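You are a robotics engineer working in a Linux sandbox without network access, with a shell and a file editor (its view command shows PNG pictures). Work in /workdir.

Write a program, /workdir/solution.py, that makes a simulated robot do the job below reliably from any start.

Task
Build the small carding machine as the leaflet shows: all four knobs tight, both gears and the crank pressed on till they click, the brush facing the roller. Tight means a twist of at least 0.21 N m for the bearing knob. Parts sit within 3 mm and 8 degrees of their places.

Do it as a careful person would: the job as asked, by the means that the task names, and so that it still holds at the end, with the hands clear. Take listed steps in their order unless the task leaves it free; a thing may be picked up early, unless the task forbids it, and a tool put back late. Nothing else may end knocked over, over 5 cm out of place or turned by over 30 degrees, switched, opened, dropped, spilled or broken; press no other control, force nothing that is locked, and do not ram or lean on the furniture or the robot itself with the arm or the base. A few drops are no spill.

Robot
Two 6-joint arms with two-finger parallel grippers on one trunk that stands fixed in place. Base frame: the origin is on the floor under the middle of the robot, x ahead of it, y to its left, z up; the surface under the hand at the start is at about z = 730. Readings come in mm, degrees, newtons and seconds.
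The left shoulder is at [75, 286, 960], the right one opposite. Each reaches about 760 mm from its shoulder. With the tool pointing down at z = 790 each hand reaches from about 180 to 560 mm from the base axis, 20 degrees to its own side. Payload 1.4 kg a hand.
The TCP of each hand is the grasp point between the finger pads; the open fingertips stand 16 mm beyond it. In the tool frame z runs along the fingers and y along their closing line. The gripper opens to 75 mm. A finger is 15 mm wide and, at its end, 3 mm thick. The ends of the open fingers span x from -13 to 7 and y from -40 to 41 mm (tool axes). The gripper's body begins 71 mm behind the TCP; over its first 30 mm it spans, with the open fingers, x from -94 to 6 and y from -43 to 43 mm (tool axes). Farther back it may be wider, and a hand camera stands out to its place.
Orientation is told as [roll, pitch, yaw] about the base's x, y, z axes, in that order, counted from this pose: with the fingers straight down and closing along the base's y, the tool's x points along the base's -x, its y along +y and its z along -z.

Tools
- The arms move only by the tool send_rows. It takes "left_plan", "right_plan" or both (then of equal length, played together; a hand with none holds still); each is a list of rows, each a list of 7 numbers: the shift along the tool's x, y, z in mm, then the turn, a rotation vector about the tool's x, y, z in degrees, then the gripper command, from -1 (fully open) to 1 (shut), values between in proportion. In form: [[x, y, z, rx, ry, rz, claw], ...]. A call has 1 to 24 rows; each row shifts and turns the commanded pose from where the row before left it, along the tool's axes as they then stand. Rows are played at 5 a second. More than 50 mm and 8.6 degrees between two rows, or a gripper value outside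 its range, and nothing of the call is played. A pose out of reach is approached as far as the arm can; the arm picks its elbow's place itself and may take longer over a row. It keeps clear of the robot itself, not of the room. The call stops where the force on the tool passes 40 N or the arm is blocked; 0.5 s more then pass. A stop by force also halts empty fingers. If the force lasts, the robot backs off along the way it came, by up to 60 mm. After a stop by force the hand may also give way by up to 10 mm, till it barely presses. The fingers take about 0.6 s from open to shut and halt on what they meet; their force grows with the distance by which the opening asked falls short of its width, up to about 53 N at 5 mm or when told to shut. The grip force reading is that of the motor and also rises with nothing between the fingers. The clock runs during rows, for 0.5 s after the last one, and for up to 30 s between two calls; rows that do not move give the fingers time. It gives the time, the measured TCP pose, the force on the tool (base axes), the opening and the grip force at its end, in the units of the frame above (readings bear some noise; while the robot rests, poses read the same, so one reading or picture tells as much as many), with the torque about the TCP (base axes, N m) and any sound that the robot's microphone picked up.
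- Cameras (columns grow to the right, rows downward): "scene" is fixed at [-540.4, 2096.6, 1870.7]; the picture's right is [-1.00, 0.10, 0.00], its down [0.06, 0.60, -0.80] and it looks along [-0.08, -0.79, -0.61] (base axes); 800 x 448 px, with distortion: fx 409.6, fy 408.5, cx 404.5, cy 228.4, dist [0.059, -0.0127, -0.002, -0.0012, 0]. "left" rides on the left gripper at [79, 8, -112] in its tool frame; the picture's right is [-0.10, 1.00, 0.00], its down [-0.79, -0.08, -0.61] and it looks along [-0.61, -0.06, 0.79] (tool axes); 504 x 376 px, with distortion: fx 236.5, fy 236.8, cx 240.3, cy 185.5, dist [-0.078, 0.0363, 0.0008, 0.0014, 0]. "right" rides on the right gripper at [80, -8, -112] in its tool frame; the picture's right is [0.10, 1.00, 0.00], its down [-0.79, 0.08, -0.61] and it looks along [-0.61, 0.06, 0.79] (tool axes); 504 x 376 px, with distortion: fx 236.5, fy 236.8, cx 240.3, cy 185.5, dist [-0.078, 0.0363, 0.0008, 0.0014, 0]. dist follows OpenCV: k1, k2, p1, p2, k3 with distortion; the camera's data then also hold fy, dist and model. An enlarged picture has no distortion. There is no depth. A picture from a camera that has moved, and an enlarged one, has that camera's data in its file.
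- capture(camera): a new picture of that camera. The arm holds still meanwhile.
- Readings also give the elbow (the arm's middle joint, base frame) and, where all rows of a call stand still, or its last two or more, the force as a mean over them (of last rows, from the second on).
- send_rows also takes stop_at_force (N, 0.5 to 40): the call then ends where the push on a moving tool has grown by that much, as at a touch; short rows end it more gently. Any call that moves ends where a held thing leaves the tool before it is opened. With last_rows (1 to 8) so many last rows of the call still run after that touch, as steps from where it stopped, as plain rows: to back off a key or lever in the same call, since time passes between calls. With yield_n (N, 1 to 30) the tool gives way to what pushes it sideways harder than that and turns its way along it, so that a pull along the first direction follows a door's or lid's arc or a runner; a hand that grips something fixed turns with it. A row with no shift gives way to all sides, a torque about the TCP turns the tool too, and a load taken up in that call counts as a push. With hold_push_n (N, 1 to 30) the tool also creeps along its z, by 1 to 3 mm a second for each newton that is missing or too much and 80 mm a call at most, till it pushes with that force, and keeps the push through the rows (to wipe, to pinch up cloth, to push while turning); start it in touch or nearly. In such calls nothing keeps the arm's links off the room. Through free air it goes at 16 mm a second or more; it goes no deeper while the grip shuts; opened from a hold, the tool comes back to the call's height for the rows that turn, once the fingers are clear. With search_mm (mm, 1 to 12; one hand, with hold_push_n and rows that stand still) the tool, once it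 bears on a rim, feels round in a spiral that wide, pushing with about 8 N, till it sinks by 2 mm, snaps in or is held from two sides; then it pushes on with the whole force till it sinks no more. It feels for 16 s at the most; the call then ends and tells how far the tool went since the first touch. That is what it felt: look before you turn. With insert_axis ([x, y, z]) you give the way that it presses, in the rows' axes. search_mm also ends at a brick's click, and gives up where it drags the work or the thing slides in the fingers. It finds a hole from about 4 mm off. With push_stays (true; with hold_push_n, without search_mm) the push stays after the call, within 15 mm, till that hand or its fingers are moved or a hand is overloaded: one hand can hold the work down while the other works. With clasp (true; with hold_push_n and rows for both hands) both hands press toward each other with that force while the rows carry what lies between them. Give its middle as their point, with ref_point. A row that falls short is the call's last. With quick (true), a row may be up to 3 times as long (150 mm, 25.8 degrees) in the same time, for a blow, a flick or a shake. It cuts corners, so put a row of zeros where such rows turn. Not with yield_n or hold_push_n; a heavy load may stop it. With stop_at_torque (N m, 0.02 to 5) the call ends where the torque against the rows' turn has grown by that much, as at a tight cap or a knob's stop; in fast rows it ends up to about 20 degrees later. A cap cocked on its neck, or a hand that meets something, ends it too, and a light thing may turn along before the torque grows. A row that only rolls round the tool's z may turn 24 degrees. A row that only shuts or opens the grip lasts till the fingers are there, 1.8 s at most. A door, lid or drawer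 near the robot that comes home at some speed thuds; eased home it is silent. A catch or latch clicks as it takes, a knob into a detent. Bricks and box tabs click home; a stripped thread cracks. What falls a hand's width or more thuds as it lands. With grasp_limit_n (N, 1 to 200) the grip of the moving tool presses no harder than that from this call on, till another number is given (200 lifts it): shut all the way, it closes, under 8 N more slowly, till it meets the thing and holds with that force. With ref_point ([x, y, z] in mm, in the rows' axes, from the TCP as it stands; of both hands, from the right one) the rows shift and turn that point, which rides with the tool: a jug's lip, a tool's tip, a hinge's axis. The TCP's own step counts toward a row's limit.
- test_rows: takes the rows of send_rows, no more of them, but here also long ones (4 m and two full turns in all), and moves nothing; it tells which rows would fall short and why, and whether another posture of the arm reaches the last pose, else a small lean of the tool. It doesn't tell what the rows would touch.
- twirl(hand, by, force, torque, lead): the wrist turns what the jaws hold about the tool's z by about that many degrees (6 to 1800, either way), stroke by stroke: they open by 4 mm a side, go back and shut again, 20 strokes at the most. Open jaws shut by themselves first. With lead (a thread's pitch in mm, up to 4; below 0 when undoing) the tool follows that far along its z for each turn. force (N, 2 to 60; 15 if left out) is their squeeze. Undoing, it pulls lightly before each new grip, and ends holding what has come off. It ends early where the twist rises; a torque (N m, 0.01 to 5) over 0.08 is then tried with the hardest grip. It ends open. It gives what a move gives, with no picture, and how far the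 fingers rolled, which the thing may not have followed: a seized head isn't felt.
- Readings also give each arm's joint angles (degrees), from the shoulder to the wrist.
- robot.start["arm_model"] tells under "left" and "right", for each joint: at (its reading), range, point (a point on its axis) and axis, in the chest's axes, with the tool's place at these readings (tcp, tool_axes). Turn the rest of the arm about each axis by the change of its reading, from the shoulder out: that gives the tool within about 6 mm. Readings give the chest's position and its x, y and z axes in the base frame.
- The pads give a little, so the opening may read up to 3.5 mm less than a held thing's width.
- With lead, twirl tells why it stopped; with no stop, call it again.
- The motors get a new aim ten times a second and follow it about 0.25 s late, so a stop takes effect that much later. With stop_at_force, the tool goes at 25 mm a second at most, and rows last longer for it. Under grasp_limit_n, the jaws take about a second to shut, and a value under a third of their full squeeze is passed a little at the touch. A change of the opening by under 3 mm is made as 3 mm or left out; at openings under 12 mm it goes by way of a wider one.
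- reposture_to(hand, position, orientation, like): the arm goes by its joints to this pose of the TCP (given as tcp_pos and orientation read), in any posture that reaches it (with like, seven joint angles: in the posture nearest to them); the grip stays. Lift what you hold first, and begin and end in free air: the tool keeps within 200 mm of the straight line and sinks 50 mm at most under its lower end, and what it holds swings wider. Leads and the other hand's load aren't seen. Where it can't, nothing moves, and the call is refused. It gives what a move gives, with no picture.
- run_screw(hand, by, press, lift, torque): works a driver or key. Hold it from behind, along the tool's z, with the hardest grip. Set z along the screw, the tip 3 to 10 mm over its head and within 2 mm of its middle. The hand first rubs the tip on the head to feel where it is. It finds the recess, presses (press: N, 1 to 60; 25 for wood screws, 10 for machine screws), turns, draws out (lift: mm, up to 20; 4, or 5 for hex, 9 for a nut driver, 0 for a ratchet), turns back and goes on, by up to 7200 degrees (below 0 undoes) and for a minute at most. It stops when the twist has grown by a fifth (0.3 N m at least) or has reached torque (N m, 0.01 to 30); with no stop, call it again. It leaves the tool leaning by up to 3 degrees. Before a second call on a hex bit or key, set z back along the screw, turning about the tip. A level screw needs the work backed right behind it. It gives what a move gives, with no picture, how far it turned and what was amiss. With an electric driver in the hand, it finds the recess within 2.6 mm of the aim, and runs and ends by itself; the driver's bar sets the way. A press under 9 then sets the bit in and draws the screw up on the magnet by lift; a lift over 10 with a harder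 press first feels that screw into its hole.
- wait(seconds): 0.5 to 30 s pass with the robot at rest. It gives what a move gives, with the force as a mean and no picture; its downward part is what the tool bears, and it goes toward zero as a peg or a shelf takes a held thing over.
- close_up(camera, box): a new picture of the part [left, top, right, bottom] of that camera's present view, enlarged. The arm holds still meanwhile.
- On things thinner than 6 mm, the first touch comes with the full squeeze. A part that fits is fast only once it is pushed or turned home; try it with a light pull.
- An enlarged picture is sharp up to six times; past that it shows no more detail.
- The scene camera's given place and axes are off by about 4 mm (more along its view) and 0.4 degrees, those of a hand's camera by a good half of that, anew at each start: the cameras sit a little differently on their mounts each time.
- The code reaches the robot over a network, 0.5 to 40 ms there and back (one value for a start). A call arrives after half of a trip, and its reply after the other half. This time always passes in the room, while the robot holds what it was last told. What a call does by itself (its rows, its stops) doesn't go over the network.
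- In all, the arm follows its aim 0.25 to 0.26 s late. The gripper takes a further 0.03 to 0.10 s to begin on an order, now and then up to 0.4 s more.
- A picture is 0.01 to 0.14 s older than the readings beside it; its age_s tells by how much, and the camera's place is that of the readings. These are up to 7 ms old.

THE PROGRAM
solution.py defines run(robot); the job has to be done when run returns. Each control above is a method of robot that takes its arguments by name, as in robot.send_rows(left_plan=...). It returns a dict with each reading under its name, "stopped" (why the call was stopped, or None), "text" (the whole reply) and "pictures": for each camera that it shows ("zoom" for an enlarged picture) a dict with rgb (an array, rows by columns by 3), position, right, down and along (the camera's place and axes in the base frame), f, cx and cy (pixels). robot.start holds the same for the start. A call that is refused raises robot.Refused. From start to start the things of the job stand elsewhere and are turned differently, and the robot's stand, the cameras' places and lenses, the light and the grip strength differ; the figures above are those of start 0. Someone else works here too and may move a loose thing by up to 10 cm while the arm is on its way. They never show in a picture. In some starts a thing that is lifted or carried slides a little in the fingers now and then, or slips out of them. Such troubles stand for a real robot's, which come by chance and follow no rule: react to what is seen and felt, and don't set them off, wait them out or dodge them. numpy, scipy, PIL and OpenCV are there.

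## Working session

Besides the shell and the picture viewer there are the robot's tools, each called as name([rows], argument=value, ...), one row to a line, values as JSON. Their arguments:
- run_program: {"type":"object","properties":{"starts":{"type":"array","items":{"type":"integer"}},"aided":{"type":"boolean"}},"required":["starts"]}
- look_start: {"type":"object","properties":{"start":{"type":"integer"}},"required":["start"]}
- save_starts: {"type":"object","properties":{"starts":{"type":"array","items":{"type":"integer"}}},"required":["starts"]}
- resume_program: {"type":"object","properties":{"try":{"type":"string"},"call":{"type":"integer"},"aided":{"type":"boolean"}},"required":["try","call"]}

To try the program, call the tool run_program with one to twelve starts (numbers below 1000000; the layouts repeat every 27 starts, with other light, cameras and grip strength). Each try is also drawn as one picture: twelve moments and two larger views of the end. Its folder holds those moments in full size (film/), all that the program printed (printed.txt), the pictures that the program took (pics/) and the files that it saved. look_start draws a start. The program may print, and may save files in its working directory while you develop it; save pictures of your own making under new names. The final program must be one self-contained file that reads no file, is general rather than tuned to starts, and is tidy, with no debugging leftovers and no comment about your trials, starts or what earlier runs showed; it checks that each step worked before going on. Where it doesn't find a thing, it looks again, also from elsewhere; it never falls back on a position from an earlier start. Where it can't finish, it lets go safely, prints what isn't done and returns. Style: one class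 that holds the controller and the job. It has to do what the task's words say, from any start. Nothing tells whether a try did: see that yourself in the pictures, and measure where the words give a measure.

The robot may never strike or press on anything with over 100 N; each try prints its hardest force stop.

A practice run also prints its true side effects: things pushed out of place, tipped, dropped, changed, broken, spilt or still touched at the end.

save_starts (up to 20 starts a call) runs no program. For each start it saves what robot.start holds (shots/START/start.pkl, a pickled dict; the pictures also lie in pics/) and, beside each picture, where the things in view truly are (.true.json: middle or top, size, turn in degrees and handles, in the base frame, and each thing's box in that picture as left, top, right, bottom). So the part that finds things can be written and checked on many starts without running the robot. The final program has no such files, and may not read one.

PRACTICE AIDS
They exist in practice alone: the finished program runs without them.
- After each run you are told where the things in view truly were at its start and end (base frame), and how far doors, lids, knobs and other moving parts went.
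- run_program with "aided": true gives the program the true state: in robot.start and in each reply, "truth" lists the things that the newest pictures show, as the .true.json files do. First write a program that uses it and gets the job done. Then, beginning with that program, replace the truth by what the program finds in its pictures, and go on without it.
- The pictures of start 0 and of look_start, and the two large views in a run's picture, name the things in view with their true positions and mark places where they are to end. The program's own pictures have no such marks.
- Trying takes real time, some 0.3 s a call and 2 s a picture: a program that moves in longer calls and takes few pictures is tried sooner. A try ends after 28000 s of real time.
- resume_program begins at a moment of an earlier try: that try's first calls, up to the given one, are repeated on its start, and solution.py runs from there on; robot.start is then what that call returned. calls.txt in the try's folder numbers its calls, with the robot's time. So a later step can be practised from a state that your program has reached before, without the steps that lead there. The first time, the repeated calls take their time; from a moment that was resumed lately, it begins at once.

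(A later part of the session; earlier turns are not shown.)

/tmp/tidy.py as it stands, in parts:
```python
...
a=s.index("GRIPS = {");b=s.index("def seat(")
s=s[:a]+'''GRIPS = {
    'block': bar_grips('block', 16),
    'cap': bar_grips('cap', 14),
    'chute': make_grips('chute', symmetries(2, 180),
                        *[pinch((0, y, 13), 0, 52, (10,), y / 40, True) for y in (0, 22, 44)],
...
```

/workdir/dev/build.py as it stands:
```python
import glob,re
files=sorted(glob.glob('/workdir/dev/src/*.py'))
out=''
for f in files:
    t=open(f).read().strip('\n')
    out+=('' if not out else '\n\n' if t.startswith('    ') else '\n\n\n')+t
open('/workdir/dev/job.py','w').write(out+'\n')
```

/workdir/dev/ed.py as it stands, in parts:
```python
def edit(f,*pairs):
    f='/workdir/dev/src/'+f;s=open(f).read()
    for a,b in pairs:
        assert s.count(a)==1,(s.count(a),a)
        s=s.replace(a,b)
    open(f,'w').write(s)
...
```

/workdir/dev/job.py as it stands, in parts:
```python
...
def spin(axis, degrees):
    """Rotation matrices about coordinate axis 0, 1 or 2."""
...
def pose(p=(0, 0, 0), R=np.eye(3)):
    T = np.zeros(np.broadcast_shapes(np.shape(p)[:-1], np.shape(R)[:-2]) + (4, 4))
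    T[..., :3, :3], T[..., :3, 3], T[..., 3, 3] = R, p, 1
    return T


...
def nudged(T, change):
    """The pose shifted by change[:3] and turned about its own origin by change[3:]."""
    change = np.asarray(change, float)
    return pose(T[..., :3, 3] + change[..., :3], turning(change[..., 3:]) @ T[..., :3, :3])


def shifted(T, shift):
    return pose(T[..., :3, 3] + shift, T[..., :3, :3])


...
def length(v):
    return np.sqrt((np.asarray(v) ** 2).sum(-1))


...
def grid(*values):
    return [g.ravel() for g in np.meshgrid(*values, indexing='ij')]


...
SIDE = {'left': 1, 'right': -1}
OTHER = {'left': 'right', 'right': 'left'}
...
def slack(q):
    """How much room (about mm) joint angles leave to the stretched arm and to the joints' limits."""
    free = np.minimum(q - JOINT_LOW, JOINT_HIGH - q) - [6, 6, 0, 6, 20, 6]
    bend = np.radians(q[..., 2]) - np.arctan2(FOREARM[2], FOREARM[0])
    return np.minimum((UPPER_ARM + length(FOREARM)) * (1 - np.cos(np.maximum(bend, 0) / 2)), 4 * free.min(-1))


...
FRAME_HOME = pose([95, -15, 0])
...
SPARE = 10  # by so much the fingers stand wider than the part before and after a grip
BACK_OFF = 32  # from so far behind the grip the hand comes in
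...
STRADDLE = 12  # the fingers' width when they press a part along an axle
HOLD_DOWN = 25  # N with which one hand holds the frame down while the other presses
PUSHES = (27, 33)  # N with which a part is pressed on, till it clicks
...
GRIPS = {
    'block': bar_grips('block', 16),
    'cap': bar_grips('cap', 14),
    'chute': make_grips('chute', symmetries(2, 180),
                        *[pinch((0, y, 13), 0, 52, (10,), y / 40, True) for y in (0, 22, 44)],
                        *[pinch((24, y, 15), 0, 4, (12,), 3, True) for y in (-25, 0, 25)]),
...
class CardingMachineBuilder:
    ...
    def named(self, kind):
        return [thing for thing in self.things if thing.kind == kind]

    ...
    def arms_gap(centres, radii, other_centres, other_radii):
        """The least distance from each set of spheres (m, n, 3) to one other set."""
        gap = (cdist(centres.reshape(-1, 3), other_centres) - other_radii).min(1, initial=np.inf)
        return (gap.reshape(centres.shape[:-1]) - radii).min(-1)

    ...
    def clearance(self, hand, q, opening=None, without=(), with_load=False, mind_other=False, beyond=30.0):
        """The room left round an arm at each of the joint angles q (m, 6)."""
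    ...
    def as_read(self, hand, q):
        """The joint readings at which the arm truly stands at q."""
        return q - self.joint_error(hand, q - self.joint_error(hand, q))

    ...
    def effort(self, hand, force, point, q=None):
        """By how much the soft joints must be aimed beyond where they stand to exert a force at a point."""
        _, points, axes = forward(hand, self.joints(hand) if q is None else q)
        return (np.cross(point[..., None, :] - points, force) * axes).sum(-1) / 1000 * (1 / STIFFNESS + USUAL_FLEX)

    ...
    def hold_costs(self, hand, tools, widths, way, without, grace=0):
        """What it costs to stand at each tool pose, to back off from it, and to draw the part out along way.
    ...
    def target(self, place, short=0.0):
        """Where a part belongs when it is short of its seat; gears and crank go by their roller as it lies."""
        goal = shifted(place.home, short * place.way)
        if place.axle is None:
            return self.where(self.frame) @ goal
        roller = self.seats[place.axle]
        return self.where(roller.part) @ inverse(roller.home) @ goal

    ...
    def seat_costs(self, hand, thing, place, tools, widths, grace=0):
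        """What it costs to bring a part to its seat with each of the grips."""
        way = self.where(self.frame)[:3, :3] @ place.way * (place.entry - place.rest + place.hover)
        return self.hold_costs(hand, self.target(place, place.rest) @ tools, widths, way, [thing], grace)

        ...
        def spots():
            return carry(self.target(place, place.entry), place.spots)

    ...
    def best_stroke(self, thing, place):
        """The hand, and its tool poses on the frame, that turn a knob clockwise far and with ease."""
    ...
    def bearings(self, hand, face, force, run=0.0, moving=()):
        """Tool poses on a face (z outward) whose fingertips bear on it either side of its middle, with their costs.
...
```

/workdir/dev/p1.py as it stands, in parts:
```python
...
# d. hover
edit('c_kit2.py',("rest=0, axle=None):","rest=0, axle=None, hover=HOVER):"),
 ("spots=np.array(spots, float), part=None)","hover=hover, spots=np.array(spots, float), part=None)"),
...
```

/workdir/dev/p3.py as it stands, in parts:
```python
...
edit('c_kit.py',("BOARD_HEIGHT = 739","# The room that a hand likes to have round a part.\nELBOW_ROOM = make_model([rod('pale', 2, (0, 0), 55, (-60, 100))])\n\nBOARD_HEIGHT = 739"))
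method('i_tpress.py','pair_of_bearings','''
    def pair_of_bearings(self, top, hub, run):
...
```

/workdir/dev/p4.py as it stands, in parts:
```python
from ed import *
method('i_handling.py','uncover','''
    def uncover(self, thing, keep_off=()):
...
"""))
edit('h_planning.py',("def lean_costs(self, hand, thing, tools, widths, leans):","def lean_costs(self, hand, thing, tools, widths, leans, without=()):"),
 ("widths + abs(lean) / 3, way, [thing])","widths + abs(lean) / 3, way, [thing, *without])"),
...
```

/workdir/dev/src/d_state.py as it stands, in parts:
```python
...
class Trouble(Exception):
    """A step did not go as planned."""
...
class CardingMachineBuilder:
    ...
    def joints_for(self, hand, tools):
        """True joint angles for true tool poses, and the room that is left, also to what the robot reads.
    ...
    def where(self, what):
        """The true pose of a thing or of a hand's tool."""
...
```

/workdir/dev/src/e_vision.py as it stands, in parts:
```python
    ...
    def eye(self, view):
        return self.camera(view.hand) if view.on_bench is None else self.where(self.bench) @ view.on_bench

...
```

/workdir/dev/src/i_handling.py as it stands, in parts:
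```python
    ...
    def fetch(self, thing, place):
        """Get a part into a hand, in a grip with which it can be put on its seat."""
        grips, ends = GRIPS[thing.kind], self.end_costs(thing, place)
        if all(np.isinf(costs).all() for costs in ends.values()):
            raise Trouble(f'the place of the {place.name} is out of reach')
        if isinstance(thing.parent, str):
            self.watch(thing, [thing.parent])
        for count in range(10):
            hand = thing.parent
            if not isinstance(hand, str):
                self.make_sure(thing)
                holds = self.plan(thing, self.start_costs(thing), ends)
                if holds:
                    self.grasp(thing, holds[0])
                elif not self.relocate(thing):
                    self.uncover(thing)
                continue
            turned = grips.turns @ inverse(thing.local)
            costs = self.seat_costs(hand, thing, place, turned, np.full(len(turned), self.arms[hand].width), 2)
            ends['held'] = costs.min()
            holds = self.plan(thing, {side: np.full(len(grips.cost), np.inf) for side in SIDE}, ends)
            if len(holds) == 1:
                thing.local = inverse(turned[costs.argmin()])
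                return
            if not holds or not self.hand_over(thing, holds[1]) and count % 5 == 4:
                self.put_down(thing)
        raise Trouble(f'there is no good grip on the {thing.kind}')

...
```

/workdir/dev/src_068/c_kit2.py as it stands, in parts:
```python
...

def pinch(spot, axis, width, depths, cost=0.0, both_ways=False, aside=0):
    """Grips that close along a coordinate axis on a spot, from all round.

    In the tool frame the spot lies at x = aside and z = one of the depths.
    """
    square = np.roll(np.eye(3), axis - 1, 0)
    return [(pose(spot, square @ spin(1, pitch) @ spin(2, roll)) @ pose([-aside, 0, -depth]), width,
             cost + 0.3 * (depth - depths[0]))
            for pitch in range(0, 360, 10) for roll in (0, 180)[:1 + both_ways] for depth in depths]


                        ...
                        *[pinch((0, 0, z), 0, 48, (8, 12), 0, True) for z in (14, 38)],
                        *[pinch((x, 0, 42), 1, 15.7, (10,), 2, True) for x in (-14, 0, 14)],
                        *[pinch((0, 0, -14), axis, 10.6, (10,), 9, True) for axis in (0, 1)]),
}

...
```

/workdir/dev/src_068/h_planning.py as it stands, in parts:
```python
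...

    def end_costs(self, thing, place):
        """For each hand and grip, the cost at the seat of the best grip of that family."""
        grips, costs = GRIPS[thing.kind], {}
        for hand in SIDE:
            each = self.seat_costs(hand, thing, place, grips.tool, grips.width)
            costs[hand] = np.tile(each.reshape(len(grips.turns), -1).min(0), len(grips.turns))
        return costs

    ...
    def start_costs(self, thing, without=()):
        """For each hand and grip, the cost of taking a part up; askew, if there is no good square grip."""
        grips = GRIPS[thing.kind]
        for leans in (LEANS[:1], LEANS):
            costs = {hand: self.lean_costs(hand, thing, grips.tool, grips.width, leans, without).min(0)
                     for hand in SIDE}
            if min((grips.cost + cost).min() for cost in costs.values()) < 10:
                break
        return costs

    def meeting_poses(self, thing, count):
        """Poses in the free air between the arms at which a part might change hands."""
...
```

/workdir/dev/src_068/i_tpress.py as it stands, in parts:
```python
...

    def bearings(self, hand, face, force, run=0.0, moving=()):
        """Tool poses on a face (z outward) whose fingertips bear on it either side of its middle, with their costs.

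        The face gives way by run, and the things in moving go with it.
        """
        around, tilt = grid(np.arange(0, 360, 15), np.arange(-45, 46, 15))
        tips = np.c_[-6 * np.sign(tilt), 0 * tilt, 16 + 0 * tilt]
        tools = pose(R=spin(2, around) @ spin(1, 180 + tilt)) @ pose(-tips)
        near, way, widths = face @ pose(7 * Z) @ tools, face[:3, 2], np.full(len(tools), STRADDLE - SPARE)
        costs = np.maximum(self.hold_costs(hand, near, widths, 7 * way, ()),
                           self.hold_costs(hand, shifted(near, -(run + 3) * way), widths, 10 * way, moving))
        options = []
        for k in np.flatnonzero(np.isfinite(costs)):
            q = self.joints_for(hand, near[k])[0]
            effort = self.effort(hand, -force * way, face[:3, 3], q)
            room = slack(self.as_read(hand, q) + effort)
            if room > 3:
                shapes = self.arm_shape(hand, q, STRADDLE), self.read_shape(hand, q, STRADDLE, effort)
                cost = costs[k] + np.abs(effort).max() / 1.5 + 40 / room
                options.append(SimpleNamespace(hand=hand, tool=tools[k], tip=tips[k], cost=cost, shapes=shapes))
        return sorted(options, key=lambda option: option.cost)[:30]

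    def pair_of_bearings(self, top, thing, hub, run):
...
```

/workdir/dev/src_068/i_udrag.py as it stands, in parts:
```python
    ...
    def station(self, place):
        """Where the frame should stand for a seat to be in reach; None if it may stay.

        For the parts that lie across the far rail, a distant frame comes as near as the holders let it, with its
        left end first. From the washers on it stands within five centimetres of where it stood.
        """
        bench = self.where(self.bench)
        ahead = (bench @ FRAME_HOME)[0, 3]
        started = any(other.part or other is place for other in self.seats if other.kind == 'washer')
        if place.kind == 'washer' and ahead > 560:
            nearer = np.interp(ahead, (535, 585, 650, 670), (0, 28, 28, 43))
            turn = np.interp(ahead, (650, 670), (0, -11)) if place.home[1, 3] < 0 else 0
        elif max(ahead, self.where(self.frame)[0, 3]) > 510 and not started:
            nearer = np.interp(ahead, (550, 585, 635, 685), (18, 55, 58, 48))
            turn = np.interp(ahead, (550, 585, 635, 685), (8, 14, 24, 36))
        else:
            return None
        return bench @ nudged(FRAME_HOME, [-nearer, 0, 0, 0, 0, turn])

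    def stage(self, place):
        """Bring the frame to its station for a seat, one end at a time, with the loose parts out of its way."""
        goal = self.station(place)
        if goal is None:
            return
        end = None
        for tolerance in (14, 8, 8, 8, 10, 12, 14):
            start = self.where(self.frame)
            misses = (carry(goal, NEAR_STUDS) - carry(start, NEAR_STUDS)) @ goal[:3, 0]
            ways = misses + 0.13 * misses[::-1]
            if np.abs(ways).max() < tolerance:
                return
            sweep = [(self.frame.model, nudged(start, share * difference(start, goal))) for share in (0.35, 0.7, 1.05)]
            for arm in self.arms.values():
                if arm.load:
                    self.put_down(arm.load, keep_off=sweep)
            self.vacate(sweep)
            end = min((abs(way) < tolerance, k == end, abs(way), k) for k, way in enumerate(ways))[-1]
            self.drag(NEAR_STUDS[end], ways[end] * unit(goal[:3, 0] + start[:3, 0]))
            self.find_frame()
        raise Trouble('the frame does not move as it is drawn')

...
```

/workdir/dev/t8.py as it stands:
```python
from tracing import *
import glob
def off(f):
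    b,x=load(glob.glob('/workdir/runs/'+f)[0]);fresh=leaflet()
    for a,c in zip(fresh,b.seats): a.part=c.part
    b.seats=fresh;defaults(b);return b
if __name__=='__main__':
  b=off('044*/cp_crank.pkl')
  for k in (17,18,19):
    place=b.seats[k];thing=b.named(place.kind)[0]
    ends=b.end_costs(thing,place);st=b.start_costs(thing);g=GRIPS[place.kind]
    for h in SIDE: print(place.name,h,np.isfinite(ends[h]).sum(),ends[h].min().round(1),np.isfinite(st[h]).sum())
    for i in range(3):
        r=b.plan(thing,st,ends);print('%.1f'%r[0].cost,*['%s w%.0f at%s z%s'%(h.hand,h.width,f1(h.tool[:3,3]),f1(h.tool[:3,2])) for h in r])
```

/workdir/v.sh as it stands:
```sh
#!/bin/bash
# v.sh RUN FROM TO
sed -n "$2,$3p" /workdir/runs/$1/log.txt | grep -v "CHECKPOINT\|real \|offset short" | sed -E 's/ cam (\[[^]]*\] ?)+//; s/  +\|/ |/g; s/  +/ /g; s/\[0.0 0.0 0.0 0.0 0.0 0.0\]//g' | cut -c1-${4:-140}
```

```bash
cd /workdir/dev; export PYTHONPATH=/workdir/dev:$PYTHONPATH; cat > /tmp/scan18e.py <<'E'
from t24 import *
b=off('067_start153/cp_large_gear.pkl')
bench0=b.bench.local.copy()
def cost(k,gr=0):
    place=b.seats[k];thing=place.part or b.named(place.kind)[0];g=GRIPS[place.kind]
    later=[p.part for p in b.seats[k+1:] if p.part]
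    for t in later: t.lost=True
    c=b_=min((b.seat_costs(h,thing,place,g.tool,g.width,gr)+g.cost).min() for h in SIDE)
    s=''
    if place.kind=='knob':
        try:
            hand,st,sweep=b.best_stroke(thing,place)
            s='(%s %d room %.0f tilt %.0f)'%(hand[0],sweep,b.joints_for(hand,b.where(b.frame)@st)[1].min(),np.degrees(np.arccos(-st[0,2,2])))
        except Trouble: s='(none)'
    for t in later: t.lost=False
    return '%.0f'%c+s
for far in (0,7):
 b.bench.local=shifted(bench0,far*X)
 for dx,yaw in ((-44,0),(-44,4),(-40,2),(-36,0),(-36,4),(-40,-5),(-40,-11)):
    b.frame.local=nudged(FRAME_HOME,[dx,8,0,0,0,yaw])
    print(far,dx,yaw,'washers',[cost(k) for k in (7,9)],'knobs',[cost(k) for k in (11,12,14)],flush=True)
E
time python3 /tmp/scan18e.py; cd /workdir; for r in 063_start126 065_start153 066_start153 067_start153; do echo $r; grep  "TROUBLE\|CHECKPOINT" runs/$r/log.txt | cut -c1-90 | head -50; cat runs/$r/printed.txt | tail -12|cut -c1-150; done
```

```text
0 -44 0 washers ['5', '5'] knobs ['1(l 75 room 37 tilt 70)', '1(r 60 room 25 tilt 70)', '1(r 90 room 39 tilt 60)']
0 -44 4 washers ['4', '5'] knobs ['1(l 75 room 44 tilt 60)', '2(r 45 room 35 tilt 70)', '1(r 75 room 46 tilt 60)']
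0 -40 2 washers ['4', '5'] knobs ['1(l 75 room 44 tilt 70)', '2(r 45 room 32 tilt 70)', '1(r 90 room 53 tilt 70)']
0 -36 0 washers ['6', '5'] knobs ['1(l 75 room 38 tilt 70)', '2(r 45 room 36 tilt 80)', '1(r 90 room 33 tilt 60)']
0 -36 4 washers ['4', '6'] knobs ['1(l 75 room 50 tilt 70)', '2(r 45 room 28 tilt 70)', '1(r 75 room 59 tilt 80)']
0 -40 -5 washers ['11', '4'] knobs ['1(l 75 room 67 tilt 70)', '1(r 60 room 34 tilt 70)', '1(r 75 room 57 tilt 60)']
0 -40 -11 washers ['11', '3'] knobs ['1(l 75 room 40 tilt 70)', '1(r 75 room 32 tilt 70)', '1(l 105 room 37 tilt 60)']
7 -44 0 washers ['5', '5'] knobs ['1(l 75 room 38 tilt 70)', '2(r 60 room 19 tilt 70)', '1(r 90 room 34 tilt 60)']
7 -44 4 washers ['4', '6'] knobs ['1(l 75 room 38 tilt 60)', '2(r 45 room 29 tilt 70)', '1(r 75 room 41 tilt 60)']
7 -40 2 washers ['4', '5'] knobs ['1(l 75 room 44 tilt 70)', '2(r 45 room 27 tilt 70)', '1(r 90 room 47 tilt 70)']
7 -36 0 washers ['11', '5'] knobs ['1(l 75 room 35 tilt 70)', '2(r 45 room 29 tilt 80)', '1(r 75 room 54 tilt 70)']
7 -36 4 washers ['4', '6'] knobs ['1(l 75 room 51 tilt 70)', '2(r 45 room 21 tilt 70)', '1(r 75 room 61 tilt 80)']
7 -40 -5 washers ['11', '4'] knobs ['1(l 75 room 60 tilt 70)', '1(r 60 room 28 tilt 70)', '1(r 75 room 50 tilt 60)']
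7 -40 -11 washers ['11', '4'] knobs ['1(l 75 room 34 tilt 70)', '1(r 75 room 27 tilt 70)', '1(l 90 room 61 tilt 60)']
063_start126
  20    31  CHECKPOINT feed chute
 168   266  CHECKPOINT far block
 211   313  CHECKPOINT near block
 256   368  CHECKPOINT large roller
 315   425  CHECKPOINT small roller
 377   491  CHECKPOINT far cap
 449   581  CHECKPOINT near cap
 508   653  CHECKPOINT far left washer
 528   682    TROUBLE there is no free spot for the knob
 528   682    CHECKPOINT t1
 538   708  CHECKPOINT far left washer again
 538   708   TROUBLE there is no free spot for the knob
 538   708   CHECKPOINT t2
 547   736  CHECKPOINT far left washer again
 547   736   TROUBLE there is no free spot for the knob
 547   736   CHECKPOINT t3
 556   763    TROUBLE there is no free spot for the knob
 556   763    CHECKPOINT t4
 565   790  CHECKPOINT far left washer again
 565   790   TROUBLE there is no free spot for the knob
 565   790   CHECKPOINT t5
 574   816  CHECKPOINT far left washer again
 574   816   TROUBLE there is no free spot for the knob
 574   816   CHECKPOINT t6
 574   816  TROUBLE the far left washer could not be fitted
 574   816  CHECKPOINT t7
 574   816   TROUBLE there is no free spot for the knob
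 574   816   CHECKPOINT t8
 574   816   TROUBLE there is no free spot for the knob
 574   816   CHECKPOINT t9
 574   816   TROUBLE there is no free spot for the knob
 574   816   CHECKPOINT t10
 575   826 CHECKPOINT last
far left washer: there is no free spot for the knob
far left washer: there is no free spot for the knob
far left washer: there is no free spot for the knob
far left washer: there is no free spot for the knob
far left washer: there is no free spot for the knob
far left washer: there is no free spot for the knob
Stopped: the far left washer could not be fitted.
Not done: far left washer, near left washer, far right washer, near right washer, far left knob, far right knob, near left knob, near right knob, larg
065_start153
  20    27  CHECKPOINT feed chute
 169   260  CHECKPOINT far block
 238   338  CHECKPOINT near block
 247   354   TROUBLE the block is not where it was
 247   354   CHECKPOINT t1
 258   380  CHECKPOINT near block again
 320   453  CHECKPOINT large roller
 328   466   TROUBLE the left hand is held back
 328   466   CHECKPOINT t2
 335   481  CHECKPOINT large roller again
 342   496   TROUBLE the left hand is held back
 342   496   CHECKPOINT t3
 349   511  CHECKPOINT large roller again
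 356   527   TROUBLE the left hand is held back
 356   527   CHECKPOINT t4
 363   541  CHECKPOINT large roller again
 370   557   TROUBLE the left hand is held back
 370   557   CHECKPOINT t5
 377   572  CHECKPOINT large roller again
 384   587   TROUBLE the left hand is held back
 384   587   CHECKPOINT t6
 391   602  CHECKPOINT large roller again
 411   635    TROUBLE the large roller is stuck
 411   635    CHECKPOINT t7
 411   635  TROUBLE the large roller could not be fitted
 411   635  CHECKPOINT t8
 414   644 CHECKPOINT last
near block: the block is not where it was
large roller: the left hand is held back
large roller: the left hand is held back
large roller: the left hand is held back
large roller: the left hand is held back
large roller: the left hand is held back
large roller: the large roller is stuck
Stopped: the large roller could not be fitted.
Not done: large roller, small roller, far cap, near cap, far left washer, near left washer, far right washer, near right washer, far left knob, far ri
066_start153
 320   453  CHECKPOINT large roller
 331   466   TROUBLE stopped in row 1 (left hand): the held thing left the tool
 331   466   CHECKPOINT t2
 338   482  CHECKPOINT large roller again
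 384   533  CHECKPOINT small roller
 476   638  CHECKPOINT far cap
 541   717  CHECKPOINT near cap
 606   792  CHECKPOINT far left washer
 755  1019  CHECKPOINT near left washer
 791  1073  CHECKPOINT far right washer
 916  1243  CHECKPOINT near right washer
 952  1283  CHECKPOINT far left knob
1001  1342 CHECKPOINT last
large roller: stopped in row 1 (left hand): the held thing left the tool
CRASH ValueError('Expected `matrix` to have shape (3, 3) or (N, 3, 3), got (24, 36, 3, 3)')
067_start153
 952  1283  CHECKPOINT far left knob
1097  1548  CHECKPOINT far right knob
1253  1834  CHECKPOINT near left knob
1370  2061  CHECKPOINT near right knob
1483  2285  CHECKPOINT large gear
1524  2353  CHECKPOINT large gear again
1534  2382  CHECKPOINT large gear again
1544  2410  CHECKPOINT large gear again
1554  2439  CHECKPOINT large gear again
1564  2468  CHECKPOINT large gear again
1564  2468  TROUBLE the large gear could not be fitted
1564  2468  CHECKPOINT t3
1566  2477 CHECKPOINT last
large gear: the place of the large gear is out of reach
large gear: the place of the large gear is out of reach
large gear: the place of the large gear is out of reach
large gear: the place of the large gear is out of reach
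large gear: the place of the large gear is out of reach
large gear: the place of the large gear is out of reach
Stopped: the large gear could not be fitted.
Not done: large gear, small gear, crank, pick, brush
real	0m9.623s
user	0m9.298s
sys	0m0.372s
```

```bash
cd /workdir/dev; export PYTHONPATH=/workdir/dev:$PYTHONPATH; cat > /tmp/scan18f.py <<'E'
from t24 import *
b=off('067_start153/cp_large_gear.pkl')
bench0=b.bench.local.copy()
def press(k):
    place=b.seats[k];thing=b.named(place.kind)[0]
    keep=thing.parent,thing.local
    thing.parent,thing.local=b.frame,shifted(place.home,place.rest*place.way)
    knob=min((o for o in b.seats if o.kind=='knob'),key=lambda o:length(o.home[:3,3]-place.home[:3,3]))
    top,hub=b.where(knob.part)@pose(33*Z),b.target(place,place.rest)@pose(-place.spots[0],spin(1,-90))
    r=''
    for hand in SIDE:
        P=b.bearings(OTHER[hand],hub,PUSHES[0],place.rest,[thing]);D=b.bearings(hand,top,HOLD_DOWN)
        g=[(b.arms_gap(d.shapes[0][0][None],d.shapes[0][1],*p.shapes[0])[0],d.cost+p.cost) for d in D for p in P]
        g=np.array(g).reshape(-1,2)
        r+=' %s-down: %d×%d best gap %s n>28: %d, n>20: %d'%(hand,len(D),len(P),'%.0f'%g[:,0].max() if len(g) else '-',(g[:,0]>28).sum(),(g[:,0]>20).sum())
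    thing.parent,thing.local=keep
    return r
for far in (0,7):
 b.bench.local=shifted(bench0,far*X)
 for dx,dy,yaw in ((-44,8,0),(-44,8,4),(-40,8,2),(-40,0,2),(-40,16,2),(-36,8,0),(-36,8,4),(-40,8,6)):
    b.frame.local=nudged(FRAME_HOME,[dx,dy,0,0,0,yaw])
    print(far,dx,dy,yaw,press(15),flush=True)
E
time python3 /tmp/scan18f.py; cd ..; ./v.sh 066_start153 606 700 130 | grep -v "snap\|close_up\|absorb" | head -60
```

```text
0 -44 8 0  left-down: 21×4 best gap 80 n>28: 66, n>20: 71 right-down: 0×9 best gap - n>28: 0, n>20: 0
0 -44 8 4  left-down: 19×2 best gap 79 n>28: 33, n>20: 35 right-down: 0×5 best gap - n>28: 0, n>20: 0
0 -40 8 2  left-down: 19×1 best gap 79 n>28: 17, n>20: 18 right-down: 0×7 best gap - n>28: 0, n>20: 0
0 -40 0 2  left-down: 18×0 best gap - n>28: 0, n>20: 0 right-down: 0×4 best gap - n>28: 0, n>20: 0
0 -40 16 2  left-down: 19×2 best gap 80 n>28: 33, n>20: 36 right-down: 0×9 best gap - n>28: 0, n>20: 0
0 -36 8 0  left-down: 17×2 best gap 80 n>28: 29, n>20: 32 right-down: 0×9 best gap - n>28: 0, n>20: 0
0 -36 8 4  left-down: 18×0 best gap - n>28: 0, n>20: 0 right-down: 0×5 best gap - n>28: 0, n>20: 0
0 -40 8 6  left-down: 19×1 best gap 81 n>28: 16, n>20: 17 right-down: 0×4 best gap - n>28: 0, n>20: 0
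7 -44 8 0  left-down: 17×3 best gap 80 n>28: 44, n>20: 49 right-down: 0×9 best gap - n>28: 0, n>20: 0
7 -44 8 4  left-down: 18×1 best gap 79 n>28: 16, n>20: 17 right-down: 0×5 best gap - n>28: 0, n>20: 0
7 -40 8 2  left-down: 18×1 best gap 79 n>28: 16, n>20: 17 right-down: 0×7 best gap - n>28: 0, n>20: 0
7 -40 0 2  left-down: 18×0 best gap - n>28: 0, n>20: 0 right-down: 0×5 best gap - n>28: 0, n>20: 0
7 -40 16 2  left-down: 18×2 best gap 80 n>28: 31, n>20: 34 right-down: 0×9 best gap - n>28: 0, n>20: 0
7 -36 8 0  left-down: 15×2 best gap 80 n>28: 25, n>20: 28 right-down: 0×9 best gap - n>28: 0, n>20: 0
7 -36 8 4  left-down: 18×0 best gap - n>28: 0, n>20: 0 right-down: 0×6 best gap - n>28: 0, n>20: 0
7 -40 8 6  left-down: 16×1 best gap 78 n>28: 13, n>20: 14 right-down: 0×4 best gap - n>28: 0, n>20: 0
real	0m4.088s
user	0m4.066s
sys	0m0.105s
```

```bash
cd /workdir/dev; export PYTHONPATH=/workdir/dev:$PYTHONPATH; cat > /tmp/scan18g.py <<'E'
from t24 import *
b=off('067_start153/cp_large_gear.pkl')
place=b.seats[15];thing=b.named(place.kind)[0]
thing.parent,thing.local=b.frame,shifted(place.home,place.rest*place.way)
pick=b.named('pick')[0]
print('pick',f1(pick.local[:3,3]))
for dx,dy,yaw in ((-40,0,2),(-36,8,4),(-40,8,2)):
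    b.frame.local=nudged(FRAME_HOME,[dx,dy,0,0,0,yaw])
    face=b.target(place,place.rest)@pose(-place.spots[0],spin(1,-90))
    around, tilt = grid(np.arange(0, 360, 15), np.arange(-60, 61, 15))
    tips = np.c_[-6 * np.sign(tilt), 0 * tilt, 16 + 0 * tilt]
    tools = pose(R=spin(2, around) @ spin(1, 180 + tilt)) @ pose(-tips)
    near=face@pose(7*Z)@tools;w=np.full(len(tools),STRADDLE-SPARE);way=face[:3,2]
    for label,wo,gr in (('plain',[],0),('grace3',[],3),('nopick',[pick],0)):
        c=np.maximum(b.hold_costs('right',near,w,7*way,wo,gr),b.hold_costs('right',shifted(near,-6.5*way),w,10*way,[thing]+wo,gr))
        out=[]
        for k in np.flatnonzero(np.isfinite(c)):
            q=b.joints_for('right',near[k])[0];e=b.effort('right',-27*way,face[:3,3],q)
            out.append('%d/%d:c%.0f,r%.0f,e%.0f'%(around[k],tilt[k],c[k],slack(b.as_read('right',q)+e),np.abs(e).max()))
        print(dx,dy,yaw,label,len(out),' '.join(out[:14]))
E
python3 /tmp/scan18g.py
```

```text
pick [-55.2 4.8 52.8]
-40 0 2 plain 0 
-40 0 2 grace3 2 75/0:c21,r10,e8 90/-15:c5,r40,e8
-40 0 2 nopick 23 0/15:c3,r38,e12 15/15:c4,r22,e11 60/0:c9,r16,e8 75/-15:c3,r39,e8 90/-15:c3,r40,e8 105/-45:c3,r37,e15 105/-30:c3,r38,e8 105/-15:c3,r33,e8 285/0:c3,r40,e8 285/15:c3,r77,e14 285/30:c2,r81,e20 300/0:c3,r41,e8 300/15:c2,r85,e13 300/30:c2,r90,e19
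-36 8 4 plain 0 
-36 8 4 grace3 3 60/0:c13,r15,e8 75/0:c20,r10,e8 90/-15:c9,r39,e8
-36 8 4 nopick 22 0/15:c3,r37,e12 15/15:c4,r22,e12 75/-15:c5,r38,e8 90/-15:c3,r39,e8 105/-45:c3,r35,e15 105/-30:c3,r36,e8 105/-15:c3,r32,e8 285/0:c3,r50,e8 285/15:c3,r80,e14 285/30:c2,r85,e20 300/0:c3,r51,e8 300/15:c2,r82,e13 300/30:c2,r84,e19 300/45:c2,r70,e24
-40 8 2 plain 1 90/-15:c10,r35,e8
-40 8 2 grace3 5 15/15:c6,r16,e11 60/0:c21,r10,e8 75/-15:c10,r33,e8 90/-15:c9,r35,e8 105/-15:c9,r33,e8
-40 8 2 nopick 22 0/15:c3,r33,e12 15/15:c6,r16,e11 75/-15:c5,r33,e8 90/-15:c3,r35,e8 105/-45:c3,r38,e15 105/-30:c3,r38,e8 105/-15:c3,r33,e8 285/0:c3,r38,e8 285/15:c3,r81,e14 285/30:c2,r86,e20 300/0:c3,r39,e8 300/15:c2,r80,e13 300/30:c2,r85,e19 300/45:c2,r72,e24
```

```bash
cd /workdir/dev; export PYTHONPATH=/workdir/dev:$PYTHONPATH; cat ed.py | head -30; cat > /tmp/e1.py <<'E'
from ed import *
edit('i_udrag.py',
("""            nearer = np.interp(ahead, (535, 585, 650, 670), (0, 28, 28, 43))
            turn = np.interp(ahead, (650, 670), (0, -11)) if place.home[1, 3] < 0 else 0
""","""            nearer = np.interp(ahead, (535, 585, 650, 670), (0, 28, 28, 41))
            turn = np.interp(ahead, (650, 670), (0, 2))
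"""),
("""        end = None
        for tolerance in (14, 8, 8, 8, 10, 12, 14):
""","""        end, fussy = None, place.kind == 'washer' and goal[0, 3] > 625
        for tolerance in (7, 5, 5, 5, 5, 6, 7, 9) if fussy else (14, 8, 8, 8, 10, 12, 14):
"""))
edit('c_kit2.py',
("""                        *[pinch((x, 0, 42), 1, 15.7, (10,), 2, True) for x in (-14, 0, 14)],
""","""                        *[pinch((x, 0, 42), 1, 15.7, (10,), 2, True) for x in (-14, 0, 14)],
                        *[pinch((x, 0, 46), 1, 15.7, (10,), 7, True) for x in (-17, 17)],
"""))
edit('h_planning.py',
("def end_costs(self, thing, place):","def end_costs(self, thing, place, grace=0):"),
("each = self.seat_costs(hand, thing, place, grips.tool, grips.width)","each = self.seat_costs(hand, thing, place, grips.tool, grips.width, grace)"))
edit('i_handling.py',
("""        grips, ends = GRIPS[thing.kind], self.end_costs(thing, place)
        if all(np.isinf(costs).all() for costs in ends.values()):
            raise Trouble(f'the place of the {place.name} is out of reach')
""","""        grips = GRIPS[thing.kind]
        for grace in (0, 3):
            ends = self.end_costs(thing, place, grace)
            least = min(costs.min() for costs in ends.values())
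            if least < 20:
                break
        if np.isinf(least):
            raise Trouble(f'the place of the {place.name} is out of reach')
"""),
("""            costs = self.seat_costs(hand, thing, place, turned, np.full(len(turned), self.arms[hand].width), 2)
""","""            costs = self.seat_costs(hand, thing, place, turned, np.full(len(turned), self.arms[hand].width), grace + 2)
"""))
edit('i_tpress.py',
("def bearings(self, hand, face, force, run=0.0, moving=()):","def bearings(self, hand, face, force, grace, run=0.0, moving=()):"),
("""        costs = np.maximum(self.hold_costs(hand, near, widths, 7 * way, ()),
                           self.hold_costs(hand, shifted(near, -(run + 3) * way), widths, 10 * way, moving))
""","""        costs = np.maximum(self.hold_costs(hand, near, widths, 7 * way, (), grace),
                           self.hold_costs(hand, shifted(near, -(run + 3) * way), widths, 10 * way, moving, grace))
"""),
("""        options = []
        for hand in SIDE:
            pushes = self.bearings(OTHER[hand], hub, PUSHES[0], run, [thing])
            for down, push in itertools.product(self.bearings(hand, top, HOLD_DOWN), pushes):
                true, seeming = (self.arms_gap(a[0][None], a[1], *b)[0] for a, b in zip(down.shapes, push.shapes))
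                if true > 28:
                    options.append((down.cost + push.cost + max(25 - seeming, 0) / 2, down, push))
        if not options:
            raise Trouble('there is no room for both hands to press')
        return min(options, key=lambda option: option[0])[1:]
""","""        for grace in (0, 2, 4):
            options = []
            for hand in SIDE:
                pushes = self.bearings(OTHER[hand], hub, PUSHES[0], grace, run, [thing])
                for down, push in itertools.product(self.bearings(hand, top, HOLD_DOWN, grace), pushes):
                    true, seeming = (self.arms_gap(a[0][None], a[1], *b)[0] for a, b in zip(down.shapes, push.shapes))
                    if true > 28:
                        options.append((down.cost + push.cost + max(25 - seeming, 0) / 2, down, push))
            if options:
                return min(options, key=lambda option: option[0])[1:]
        raise Trouble('there is no room for both hands to press')
"""))
E
python3 /tmp/e1.py; python3 build.py; cat > /tmp/scan18h.py <<'E'
from t24 import *
b=off('067_start153/cp_large_gear.pkl')
bench0=b.bench.local.copy()
def cost(k,gr=0):
    place=b.seats[k];thing=place.part or b.named(place.kind)[0];g=GRIPS[place.kind]
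    c=np.array([b.seat_costs(h,thing,place,g.tool,g.width,gr) for h in SIDE])
    return '%.0f(%d)'%(c.min(),np.isfinite(c).sum())
for far in (0,7):
 b.bench.local=shifted(bench0,far*X)
 for dx,yaw in ((-46,2),(-41,-0.5),(-41,2),(-41,4.5),(-36,2)):
    b.frame.local=nudged(FRAME_HOME,[dx,8,0,0,0,yaw])
    print(far,dx,yaw,'gear',cost(15),cost(15,3),'brush',cost(19),cost(19,3),cost(19,5),flush=True)
E
python3 /tmp/scan18h.py
```

```text
def edit(f,*pairs):
    f='/workdir/dev/src/'+f;s=open(f).read()
    for a,b in pairs:
        assert s.count(a)==1,(s.count(a),a)
        s=s.replace(a,b)
    open(f,'w').write(s)
def method(f,name,text):
    """replace a method (or function) by text"""
    import re
    f='/workdir/dev/src/'+f;s=open(f).read()
    m=re.search(r'^( *)(@staticmethod\n *)?def '+name+r'\(',s,re.M);ind=m.group(1)
    e=re.search(r'^(?: {0,%d})(def |@|# -|class |[A-Z_]+ =)'%len(ind),s[m.end():],re.M)
    end=m.end()+e.start() if e else len(s)
    open(f,'w').write(s[:m.start()]+(text.strip('\n')+('\n\n' if ind else '\n\n\n') if text else '')+s[end:])
0 -46 2 gear 2(33) 2(49) brush inf(0) inf(0) 11(1)
0 -41 -0.5 gear 5(7) 3(16) brush inf(0) inf(0) 20(1)
0 -41 2 gear 2(27) 2(44) brush inf(0) inf(0) inf(0)
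0 -41 4.5 gear 2(37) 1(52) brush inf(0) inf(0) inf(0)
0 -36 2 gear 2(17) 2(32) brush inf(0) inf(0) inf(0)
7 -46 2 gear 2(22) 2(38) brush inf(0) inf(0) inf(0)
7 -41 -0.5 gear inf(0) 5(6) brush inf(0) inf(0) inf(0)
7 -41 2 gear 3(13) 2(27) brush inf(0) inf(0) inf(0)
7 -41 4.5 gear 2(28) 2(43) brush inf(0) inf(0) inf(0)
7 -36 2 gear 4(6) 3(17) brush inf(0) inf(0) inf(0)
```

```bash
cd /workdir/dev; export PYTHONPATH=/workdir/dev:$PYTHONPATH; cat > /tmp/scan18c.py <<'E'
from t24 import *
b=off('067_start153/cp_large_gear.pkl')
place=b.seats[19];thing=b.named('brush')[0]
G=[(x,z,p,r) for x in (-17,-7,7,17) for z in (42,46) for p in range(90,180,5) for r in (0,180)]
square=np.roll(np.eye(3),0,0)
tools=np.array([pose((x,0,z),square@spin(1,p)@spin(2,r))@pose([0,0,-10]) for x,z,p,r in G])
w=np.full(len(tools),15.7)
print([ (t.kind,t.parent if isinstance(t.parent,str) else t.parent.kind if t.parent else None) for t in b.things][:40])
for dx,yaw in ((-41,2),):
  b.frame.local=nudged(FRAME_HOME,[dx,8,0,0,0,yaw])
  for rest in (0,8):
    for h in ['right']:
        T=b.target(place,rest)@tools;way=(38-rest)*Z
        q,room=b.joints_for(h,np.stack([T,T@pose(-BACK_OFF*Z),shifted(T,way/2),shifted(T,way)]))
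        gap=np.array([b.clearance(h,qq,w+SPARE,[thing],beyond=9) for qq in q])
        for i in np.argsort(-np.minimum(room.min(0)-9,gap.min(0)-0.5))[:8]:
            print(dx,yaw,'rest',rest,h,G[i],'room',room[:,i].round(),'gap',gap[:,i].round(1))
E
time python3 /tmp/scan18c.py; grep -n "def hand_centres" -B22 -A8 src/*.py | cut -d- -f3- | cut -c1-170
```

```text
[('bench', None), ('frame', 'bench'), ('small roller', 'frame'), ('large roller', 'frame'), ('large gear', 'bench'), ('small gear', 'bench'), ('crank', 'bench'), ('pick', 'bench'), ('washer', 'frame'), ('washer', 'frame'), ('washer', 'frame'), ('washer', 'frame'), ('chute', 'frame'), ('brush', 'bench'), ('block', 'frame'), ('block', 'frame'), ('cap', 'frame'), ('cap', 'frame'), ('knob', 'frame'), ('knob', 'frame'), ('knob', 'frame'), ('knob', 'frame')]
-41 2 rest 0 right (17, 46, 125, 0) room [24. 43. 21. 17.] gap [-2. -1.  3.  9.]
-41 2 rest 0 right (7, 46, 130, 0) room [16. 32. 12.  8.] gap [-3. -3.  9.  9.]
-41 2 rest 0 right (17, 42, 125, 0) room [25. 44. 22. 18.] gap [-3. -4.  3.  8.]
-41 2 rest 0 right (17, 46, 120, 0) room [40. 62. 38. 34.] gap [-5. -5.  3.  9.]
-41 2 rest 0 right (7, 46, 125, 0) room [33. 52. 30. 26.] gap [-6. -6.  6.  9.]
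-41 2 rest 0 right (17, 42, 120, 0) room [41. 62. 38. 35.] gap [-6. -6.  3.  8.]
-41 2 rest 0 right (7, 42, 130, 0) room [16. 33. 13.  9.] gap [-7. -4.  6.  9.]
-41 2 rest 0 right (-17, 46, 120, 0) room [69. 90. 66. 63.] gap [-8. -7. -4.  9.]
-41 2 rest 8 right (17, 46, 125, 0) room [23. 42. 20. 17.] gap [3. 4. 3. 9.]
-41 2 rest 8 right (17, 42, 125, 0) room [24. 43. 21. 18.] gap [0. 2. 3. 8.]
-41 2 rest 8 right (7, 42, 130, 0) room [15. 31. 12.  9.] gap [0. 0. 9. 9.]
-41 2 rest 8 right (7, 46, 125, 0) room [32. 50. 29. 26.] gap [0. 0. 9. 9.]
-41 2 rest 8 right (17, 46, 120, 0) room [39. 60. 37. 34.] gap [0. 1. 3. 9.]
-41 2 rest 8 right (7, 46, 130, 0) room [14. 30. 11.  8.] gap [1. 2. 9. 9.]
-41 2 rest 8 right (7, 42, 125, 0) room [32. 51. 30. 27.] gap [-2. -2.  6.  9.]
-41 2 rest 8 right (7, 46, 120, 0) room [48. 69. 46. 43.] gap [-1. -2.  7.  9.]
    finger = np.array([[7.5, 0, 17], [7.5, 4, 17], [-7.5, 0, 17], [-7.5, 4, 17], [8, 0, -66], [8, 27, -66],
                       [8, 25, -48], [-58, 0, -41], [-58, 20, -41], [-58, 0, -66]]) + [0, opening / 2 - 0.5, 0]
    knuckle = np.array(list(itertools.product((-95, -50), (opening / 2 - 12, opening / 2 + 20), (-52, -66))))
    body = np.array(list(itertools.product((-95, 8), (-48, 48), (-62, -100))))
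    return [finger, finger * [1, -1, 1], knuckle, knuckle * [1, -1, 1], body]


def hand_spheres():
    """Spheres (x, y, z, radius, finger side) that fill a shut hand in its tool frame."""
    rows = [(14, 1.8, (-5, 0, 5)), (7, 2.4, (-10, -3, 4.5)), (-1, 3.2, (-17, -7, 4)), (-10, 4.2, (-24, -15, -6, 3)),
            (-22, 6.5, (-33, -21, -10, 1)), (-36, 9.5, (-43, -28, -14, -2)), (-52, 12.5, (-50, -35, -20, -5))]
    spheres = [(x, side * r, z, r, side) for z, r, xs in rows for x in xs for side in (1, -1)]
    spheres += [(x, side * 6, -63, 13, side) for x in (-82, -66) for side in (1, -1)]
    spheres += [(x, y, -78, 16, 0) for x in (-79, -55, -31, -8) for y in (-29, 0, 29)]
    spheres += [(-44, 0, z, 32, 0) for z in (-110, -140, -170, -195)] + [(-81, 0, -102, 19, 0)]
    spheres += [(x, 0, -125, 12, 0) for x in (0, 20, 40, 60)] + [(89, y, -122, 17, 0) for y in (-8, 8)]
    return np.array(spheres, float)


HAND_SPHERES = hand_spheres()


src/a_geometry.py:191:def hand_centres(opening):
    return HAND_SPHERES[:, :3] + np.multiply.outer(opening, HAND_SPHERES[:, 4:] * Y / 2)


def arm_spheres(hand, q):
    """Centres and radii of spheres round the links, from the wrist back to the shoulder."""
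    _, points, axes = forward(hand, q)
    shoulder, elbow, wrist, centre = (points[..., k, :] for k in (1, 2, 3, 4))
    centres = [centre + 72 * SIDE[hand] * axes[..., 4, :]] + [wrist + s * (centre - wrist) for s in (0, 0.6)]
real	0m1.710s
user	0m1.483s
sys	0m0.138s
```

```bash
cd /workdir/dev; export PYTHONPATH=/workdir/dev:$PYTHONPATH; cat > /tmp/e1.py <<'E'
from ed import *
edit('c_kit2.py',
("both_ways=False, aside=0):","both_ways=False, aside=0, step=10):"),
("for pitch in range(0, 360, 10) for roll","for pitch in range(0, 360, step) for roll"),
("pinch((x, 0, 46), 1, 15.7, (10,), 7, True) for","pinch((x, 0, 46), 1, 15.7, (10,), 7, True, step=5) for"))
edit('i_handling.py',("for grace in (0, 3):\n            ends","for grace in (0, 5):\n            ends"))
E
python3 /tmp/e1.py; python3 build.py; sed -i 's/cost(15,3),/cost(15,5),/; s/cost(19,3),cost(19,5)/cost(19,5),cost(19,7)/' /tmp/scan18h.py; python3 /tmp/scan18h.py; cd ..; ./full.sh
```

```text
0 -46 2 gear 2(33) 2(60) brush inf(0) 3(3) 2(6)
0 -41 -0.5 gear 5(7) 3(21) brush inf(0) 3(3) 2(5)
0 -41 2 gear 2(27) 2(49) brush inf(0) 3(2) 3(5)
0 -41 4.5 gear 2(37) 1(62) brush inf(0) 4(1) 3(3)
0 -36 2 gear 2(17) 2(39) brush inf(0) 4(1) 3(4)
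7 -46 2 gear 2(22) 2(45) brush inf(0) 4(2) 3(4)
7 -41 -0.5 gear inf(0) 4(9) brush inf(0) 4(2) 3(4)
7 -41 2 gear 3(13) 2(35) brush inf(0) 5(1) 3(3)
7 -41 4.5 gear 2(28) 1(48) brush inf(0) 7(1) 3(3)
7 -36 2 gear 4(6) 2(21) brush inf(0) 9(1) 3(3)
```

run_program(starts=[45,153])

```text
start 45: the program ran to its end; ended at 2733 s after 1823 calls; force stops 0; side effects: none; picture: runs/070_start45/film.png
truly, at the start (base frame, mm): feed chute middle [527.0, 253.0, 749.0], turned 17.0 degrees; bearing block middle [595.0, 478.0, 747.0], turned 0.0 degrees; bearing cap middle [595.0, -238.0, 746.0], turned 0.0 degrees; brass washer middle [460.0, 30.0, 749.0], turned -90.0 degrees; brass washer middle [460.0, -20.0, 749.0], turned -90.0 degrees; bearing block middle [547.0, 535.0, 747.0], turned 179.0 degrees; bearing cap middle [552.0, -332.0, 744.0], turned 12.0 degrees; brass washer middle [460.0, -70.0, 749.0], turned -90.0 degrees; brass washer middle [460.0, -120.0, 749.0], turned -90.0 degrees; large carding roller middle [667.0, 378.0, 798.0], turned -90.0 degrees; small carding roller middle [674.0, -142.0, 768.0], turned -90.0 degrees; packer brush middle [486.0, 77.0, 758.0], turned -31.0 degrees; batt pick middle [535.0, 125.0, 793.0], turned -90.0 degrees; bearing knob middle [562.0, 45.0, 752.0], turned 61.0 degrees; bearing knob middle [448.0, 372.0, 755.0], turned -30.0 degrees; bearing knob middle [413.0, 218.0, 746.0], turned 19.0 degrees
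truly, at the end (base frame, mm): feed chute middle [635.0, 231.0, 797.0], turned -85.0 degrees; bearing block middle [604.0, 107.0, 813.0], turned -85.0 degrees; bearing cap middle [604.0, 107.0, 828.0], turned 95.0 degrees; brass washer middle [596.0, 215.0, 837.0], turned 155.0 degrees; brass washer middle [694.0, 5.0, 837.0], turned -82.0 degrees; bearing block middle [685.0, 113.0, 813.0], turned 95.0 degrees; bearing cap middle [685.0, 113.0, 828.0], turned 95.0 degrees; brass washer middle [675.0, 220.0, 837.0], turned -122.0 degrees; brass washer middle [613.0, -1.0, 837.0], turned -92.0 degrees; large carding roller middle [636.0, 69.0, 821.0], turned -85.0 degrees; small carding roller middle [635.0, 150.0, 821.0], turned 95.0 degrees; packer brush middle [470.0, 250.0, 758.0], turned 37.0 degrees; batt pick middle [534.0, 125.0, 793.0], turned -74.0 degrees; bearing knob middle [613.0, -1.0, 855.0], turned -151.0 degrees; bearing knob middle [675.0, 220.0, 855.0], turned -115.0 degrees; bearing knob middle [596.0, 214.0, 855.0], turned -53.0 degrees
small gear: the small gear does not click
small gear: the small gear does not click
small gear: a move was refused: row 1 steps farther than a row can; nothing moved
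small gear: a move was refused: row 1 steps farther than a row can; nothing moved
small gear: the small gear does not click
small gear: the small gear does not click
small gear: a move was refused: row 1 steps farther than a row can; nothing moved
small gear: a move was refused: row 1 steps farther than a row can; nothing moved
Stopped: the small gear could not be fitted.
Not done: small gear, crank, pick, brush

start 153: the program ran to its end; ended at 2925 s after 1914 calls; force stops 0; side effects: none; picture: runs/070_start153/film.png
truly, at the start (base frame, mm): feed chute middle [527.0, 253.0, 749.0], turned 17.0 degrees; bearing block middle [595.0, 478.0, 747.0], turned 0.0 degrees; bearing cap middle [595.0, -238.0, 746.0], turned 0.0 degrees; brass washer middle [460.0, 30.0, 749.0], turned -90.0 degrees; brass washer middle [460.0, -20.0, 749.0], turned -90.0 degrees; bearing block middle [547.0, 535.0, 747.0], turned 179.0 degrees; bearing cap middle [551.0, -333.0, 744.0], turned 12.0 degrees; brass washer middle [460.0, -70.0, 749.0], turned -90.0 degrees; brass washer middle [460.0, -120.0, 749.0], turned -90.0 degrees; large carding roller middle [667.0, 377.0, 798.0], turned -90.0 degrees; small carding roller middle [674.0, -143.0, 768.0], turned -90.0 degrees; packer brush middle [486.0, 77.0, 758.0], turned -31.0 degrees; batt pick middle [535.0, 125.0, 793.0], turned -90.0 degrees; bearing knob middle [562.0, 45.0, 752.0], turned 61.0 degrees; bearing knob middle [448.0, 372.0, 755.0], turned -30.0 degrees; bearing knob middle [413.0, 218.0, 746.0], turned 19.0 degrees
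truly, at the end (base frame, mm): feed chute middle [634.0, 239.0, 797.0], turned -85.0 degrees; bearing block middle [605.0, 114.0, 813.0], turned -84.0 degrees; bearing cap middle [605.0, 114.0, 828.0], turned 96.0 degrees; brass washer middle [595.0, 221.0, 837.0], turned -123.0 degrees; brass washer middle [696.0, 13.0, 837.0], turned -44.0 degrees; bearing block middle [685.0, 122.0, 813.0], turned 96.0 degrees; bearing cap middle [685.0, 122.0, 828.0], turned 96.0 degrees; brass washer middle [616.0, 7.0, 837.0], turned -4.0 degrees; brass washer middle [675.0, 228.0, 837.0], turned -104.0 degrees; large carding roller middle [637.0, 76.0, 821.0], turned -84.0 degrees; small carding roller middle [635.0, 158.0, 821.0], turned 96.0 degrees; packer brush middle [476.0, 258.0, 758.0], turned 28.0 degrees; batt pick middle [538.0, 125.0, 793.0], turned -90.0 degrees; bearing knob middle [616.0, 6.0, 855.0], turned 60.0 degrees; bearing knob middle [675.0, 229.0, 855.0], turned -103.0 degrees; bearing knob middle [596.0, 221.0, 855.0], turned -46.0 degrees
feed chute: the grip on the chute missed
large roller: the left hand is held back
far cap: the left hand is held back
far right washer: the grip on the washer missed
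near right washer: stopped in row 6 (right hand): the held thing left the tool
small gear: a move was refused: row 1 steps farther than a row can; nothing moved
small gear: a move was refused: row 1 steps farther than a row can; nothing moved
small gear: a move was refused: row 1 steps farther than a row can; nothing moved
small gear: a move was refused: row 1 steps farther than a row can; nothing moved
small gear: a move was refused: row 1 steps farther than a row can; nothing moved
small gear: the small gear does not click
small gear: the small gear does not click
small gear: the left hand is held back
Stopped: the small gear could not be fitted.
Not done: small gear, crank, pick, brush
```

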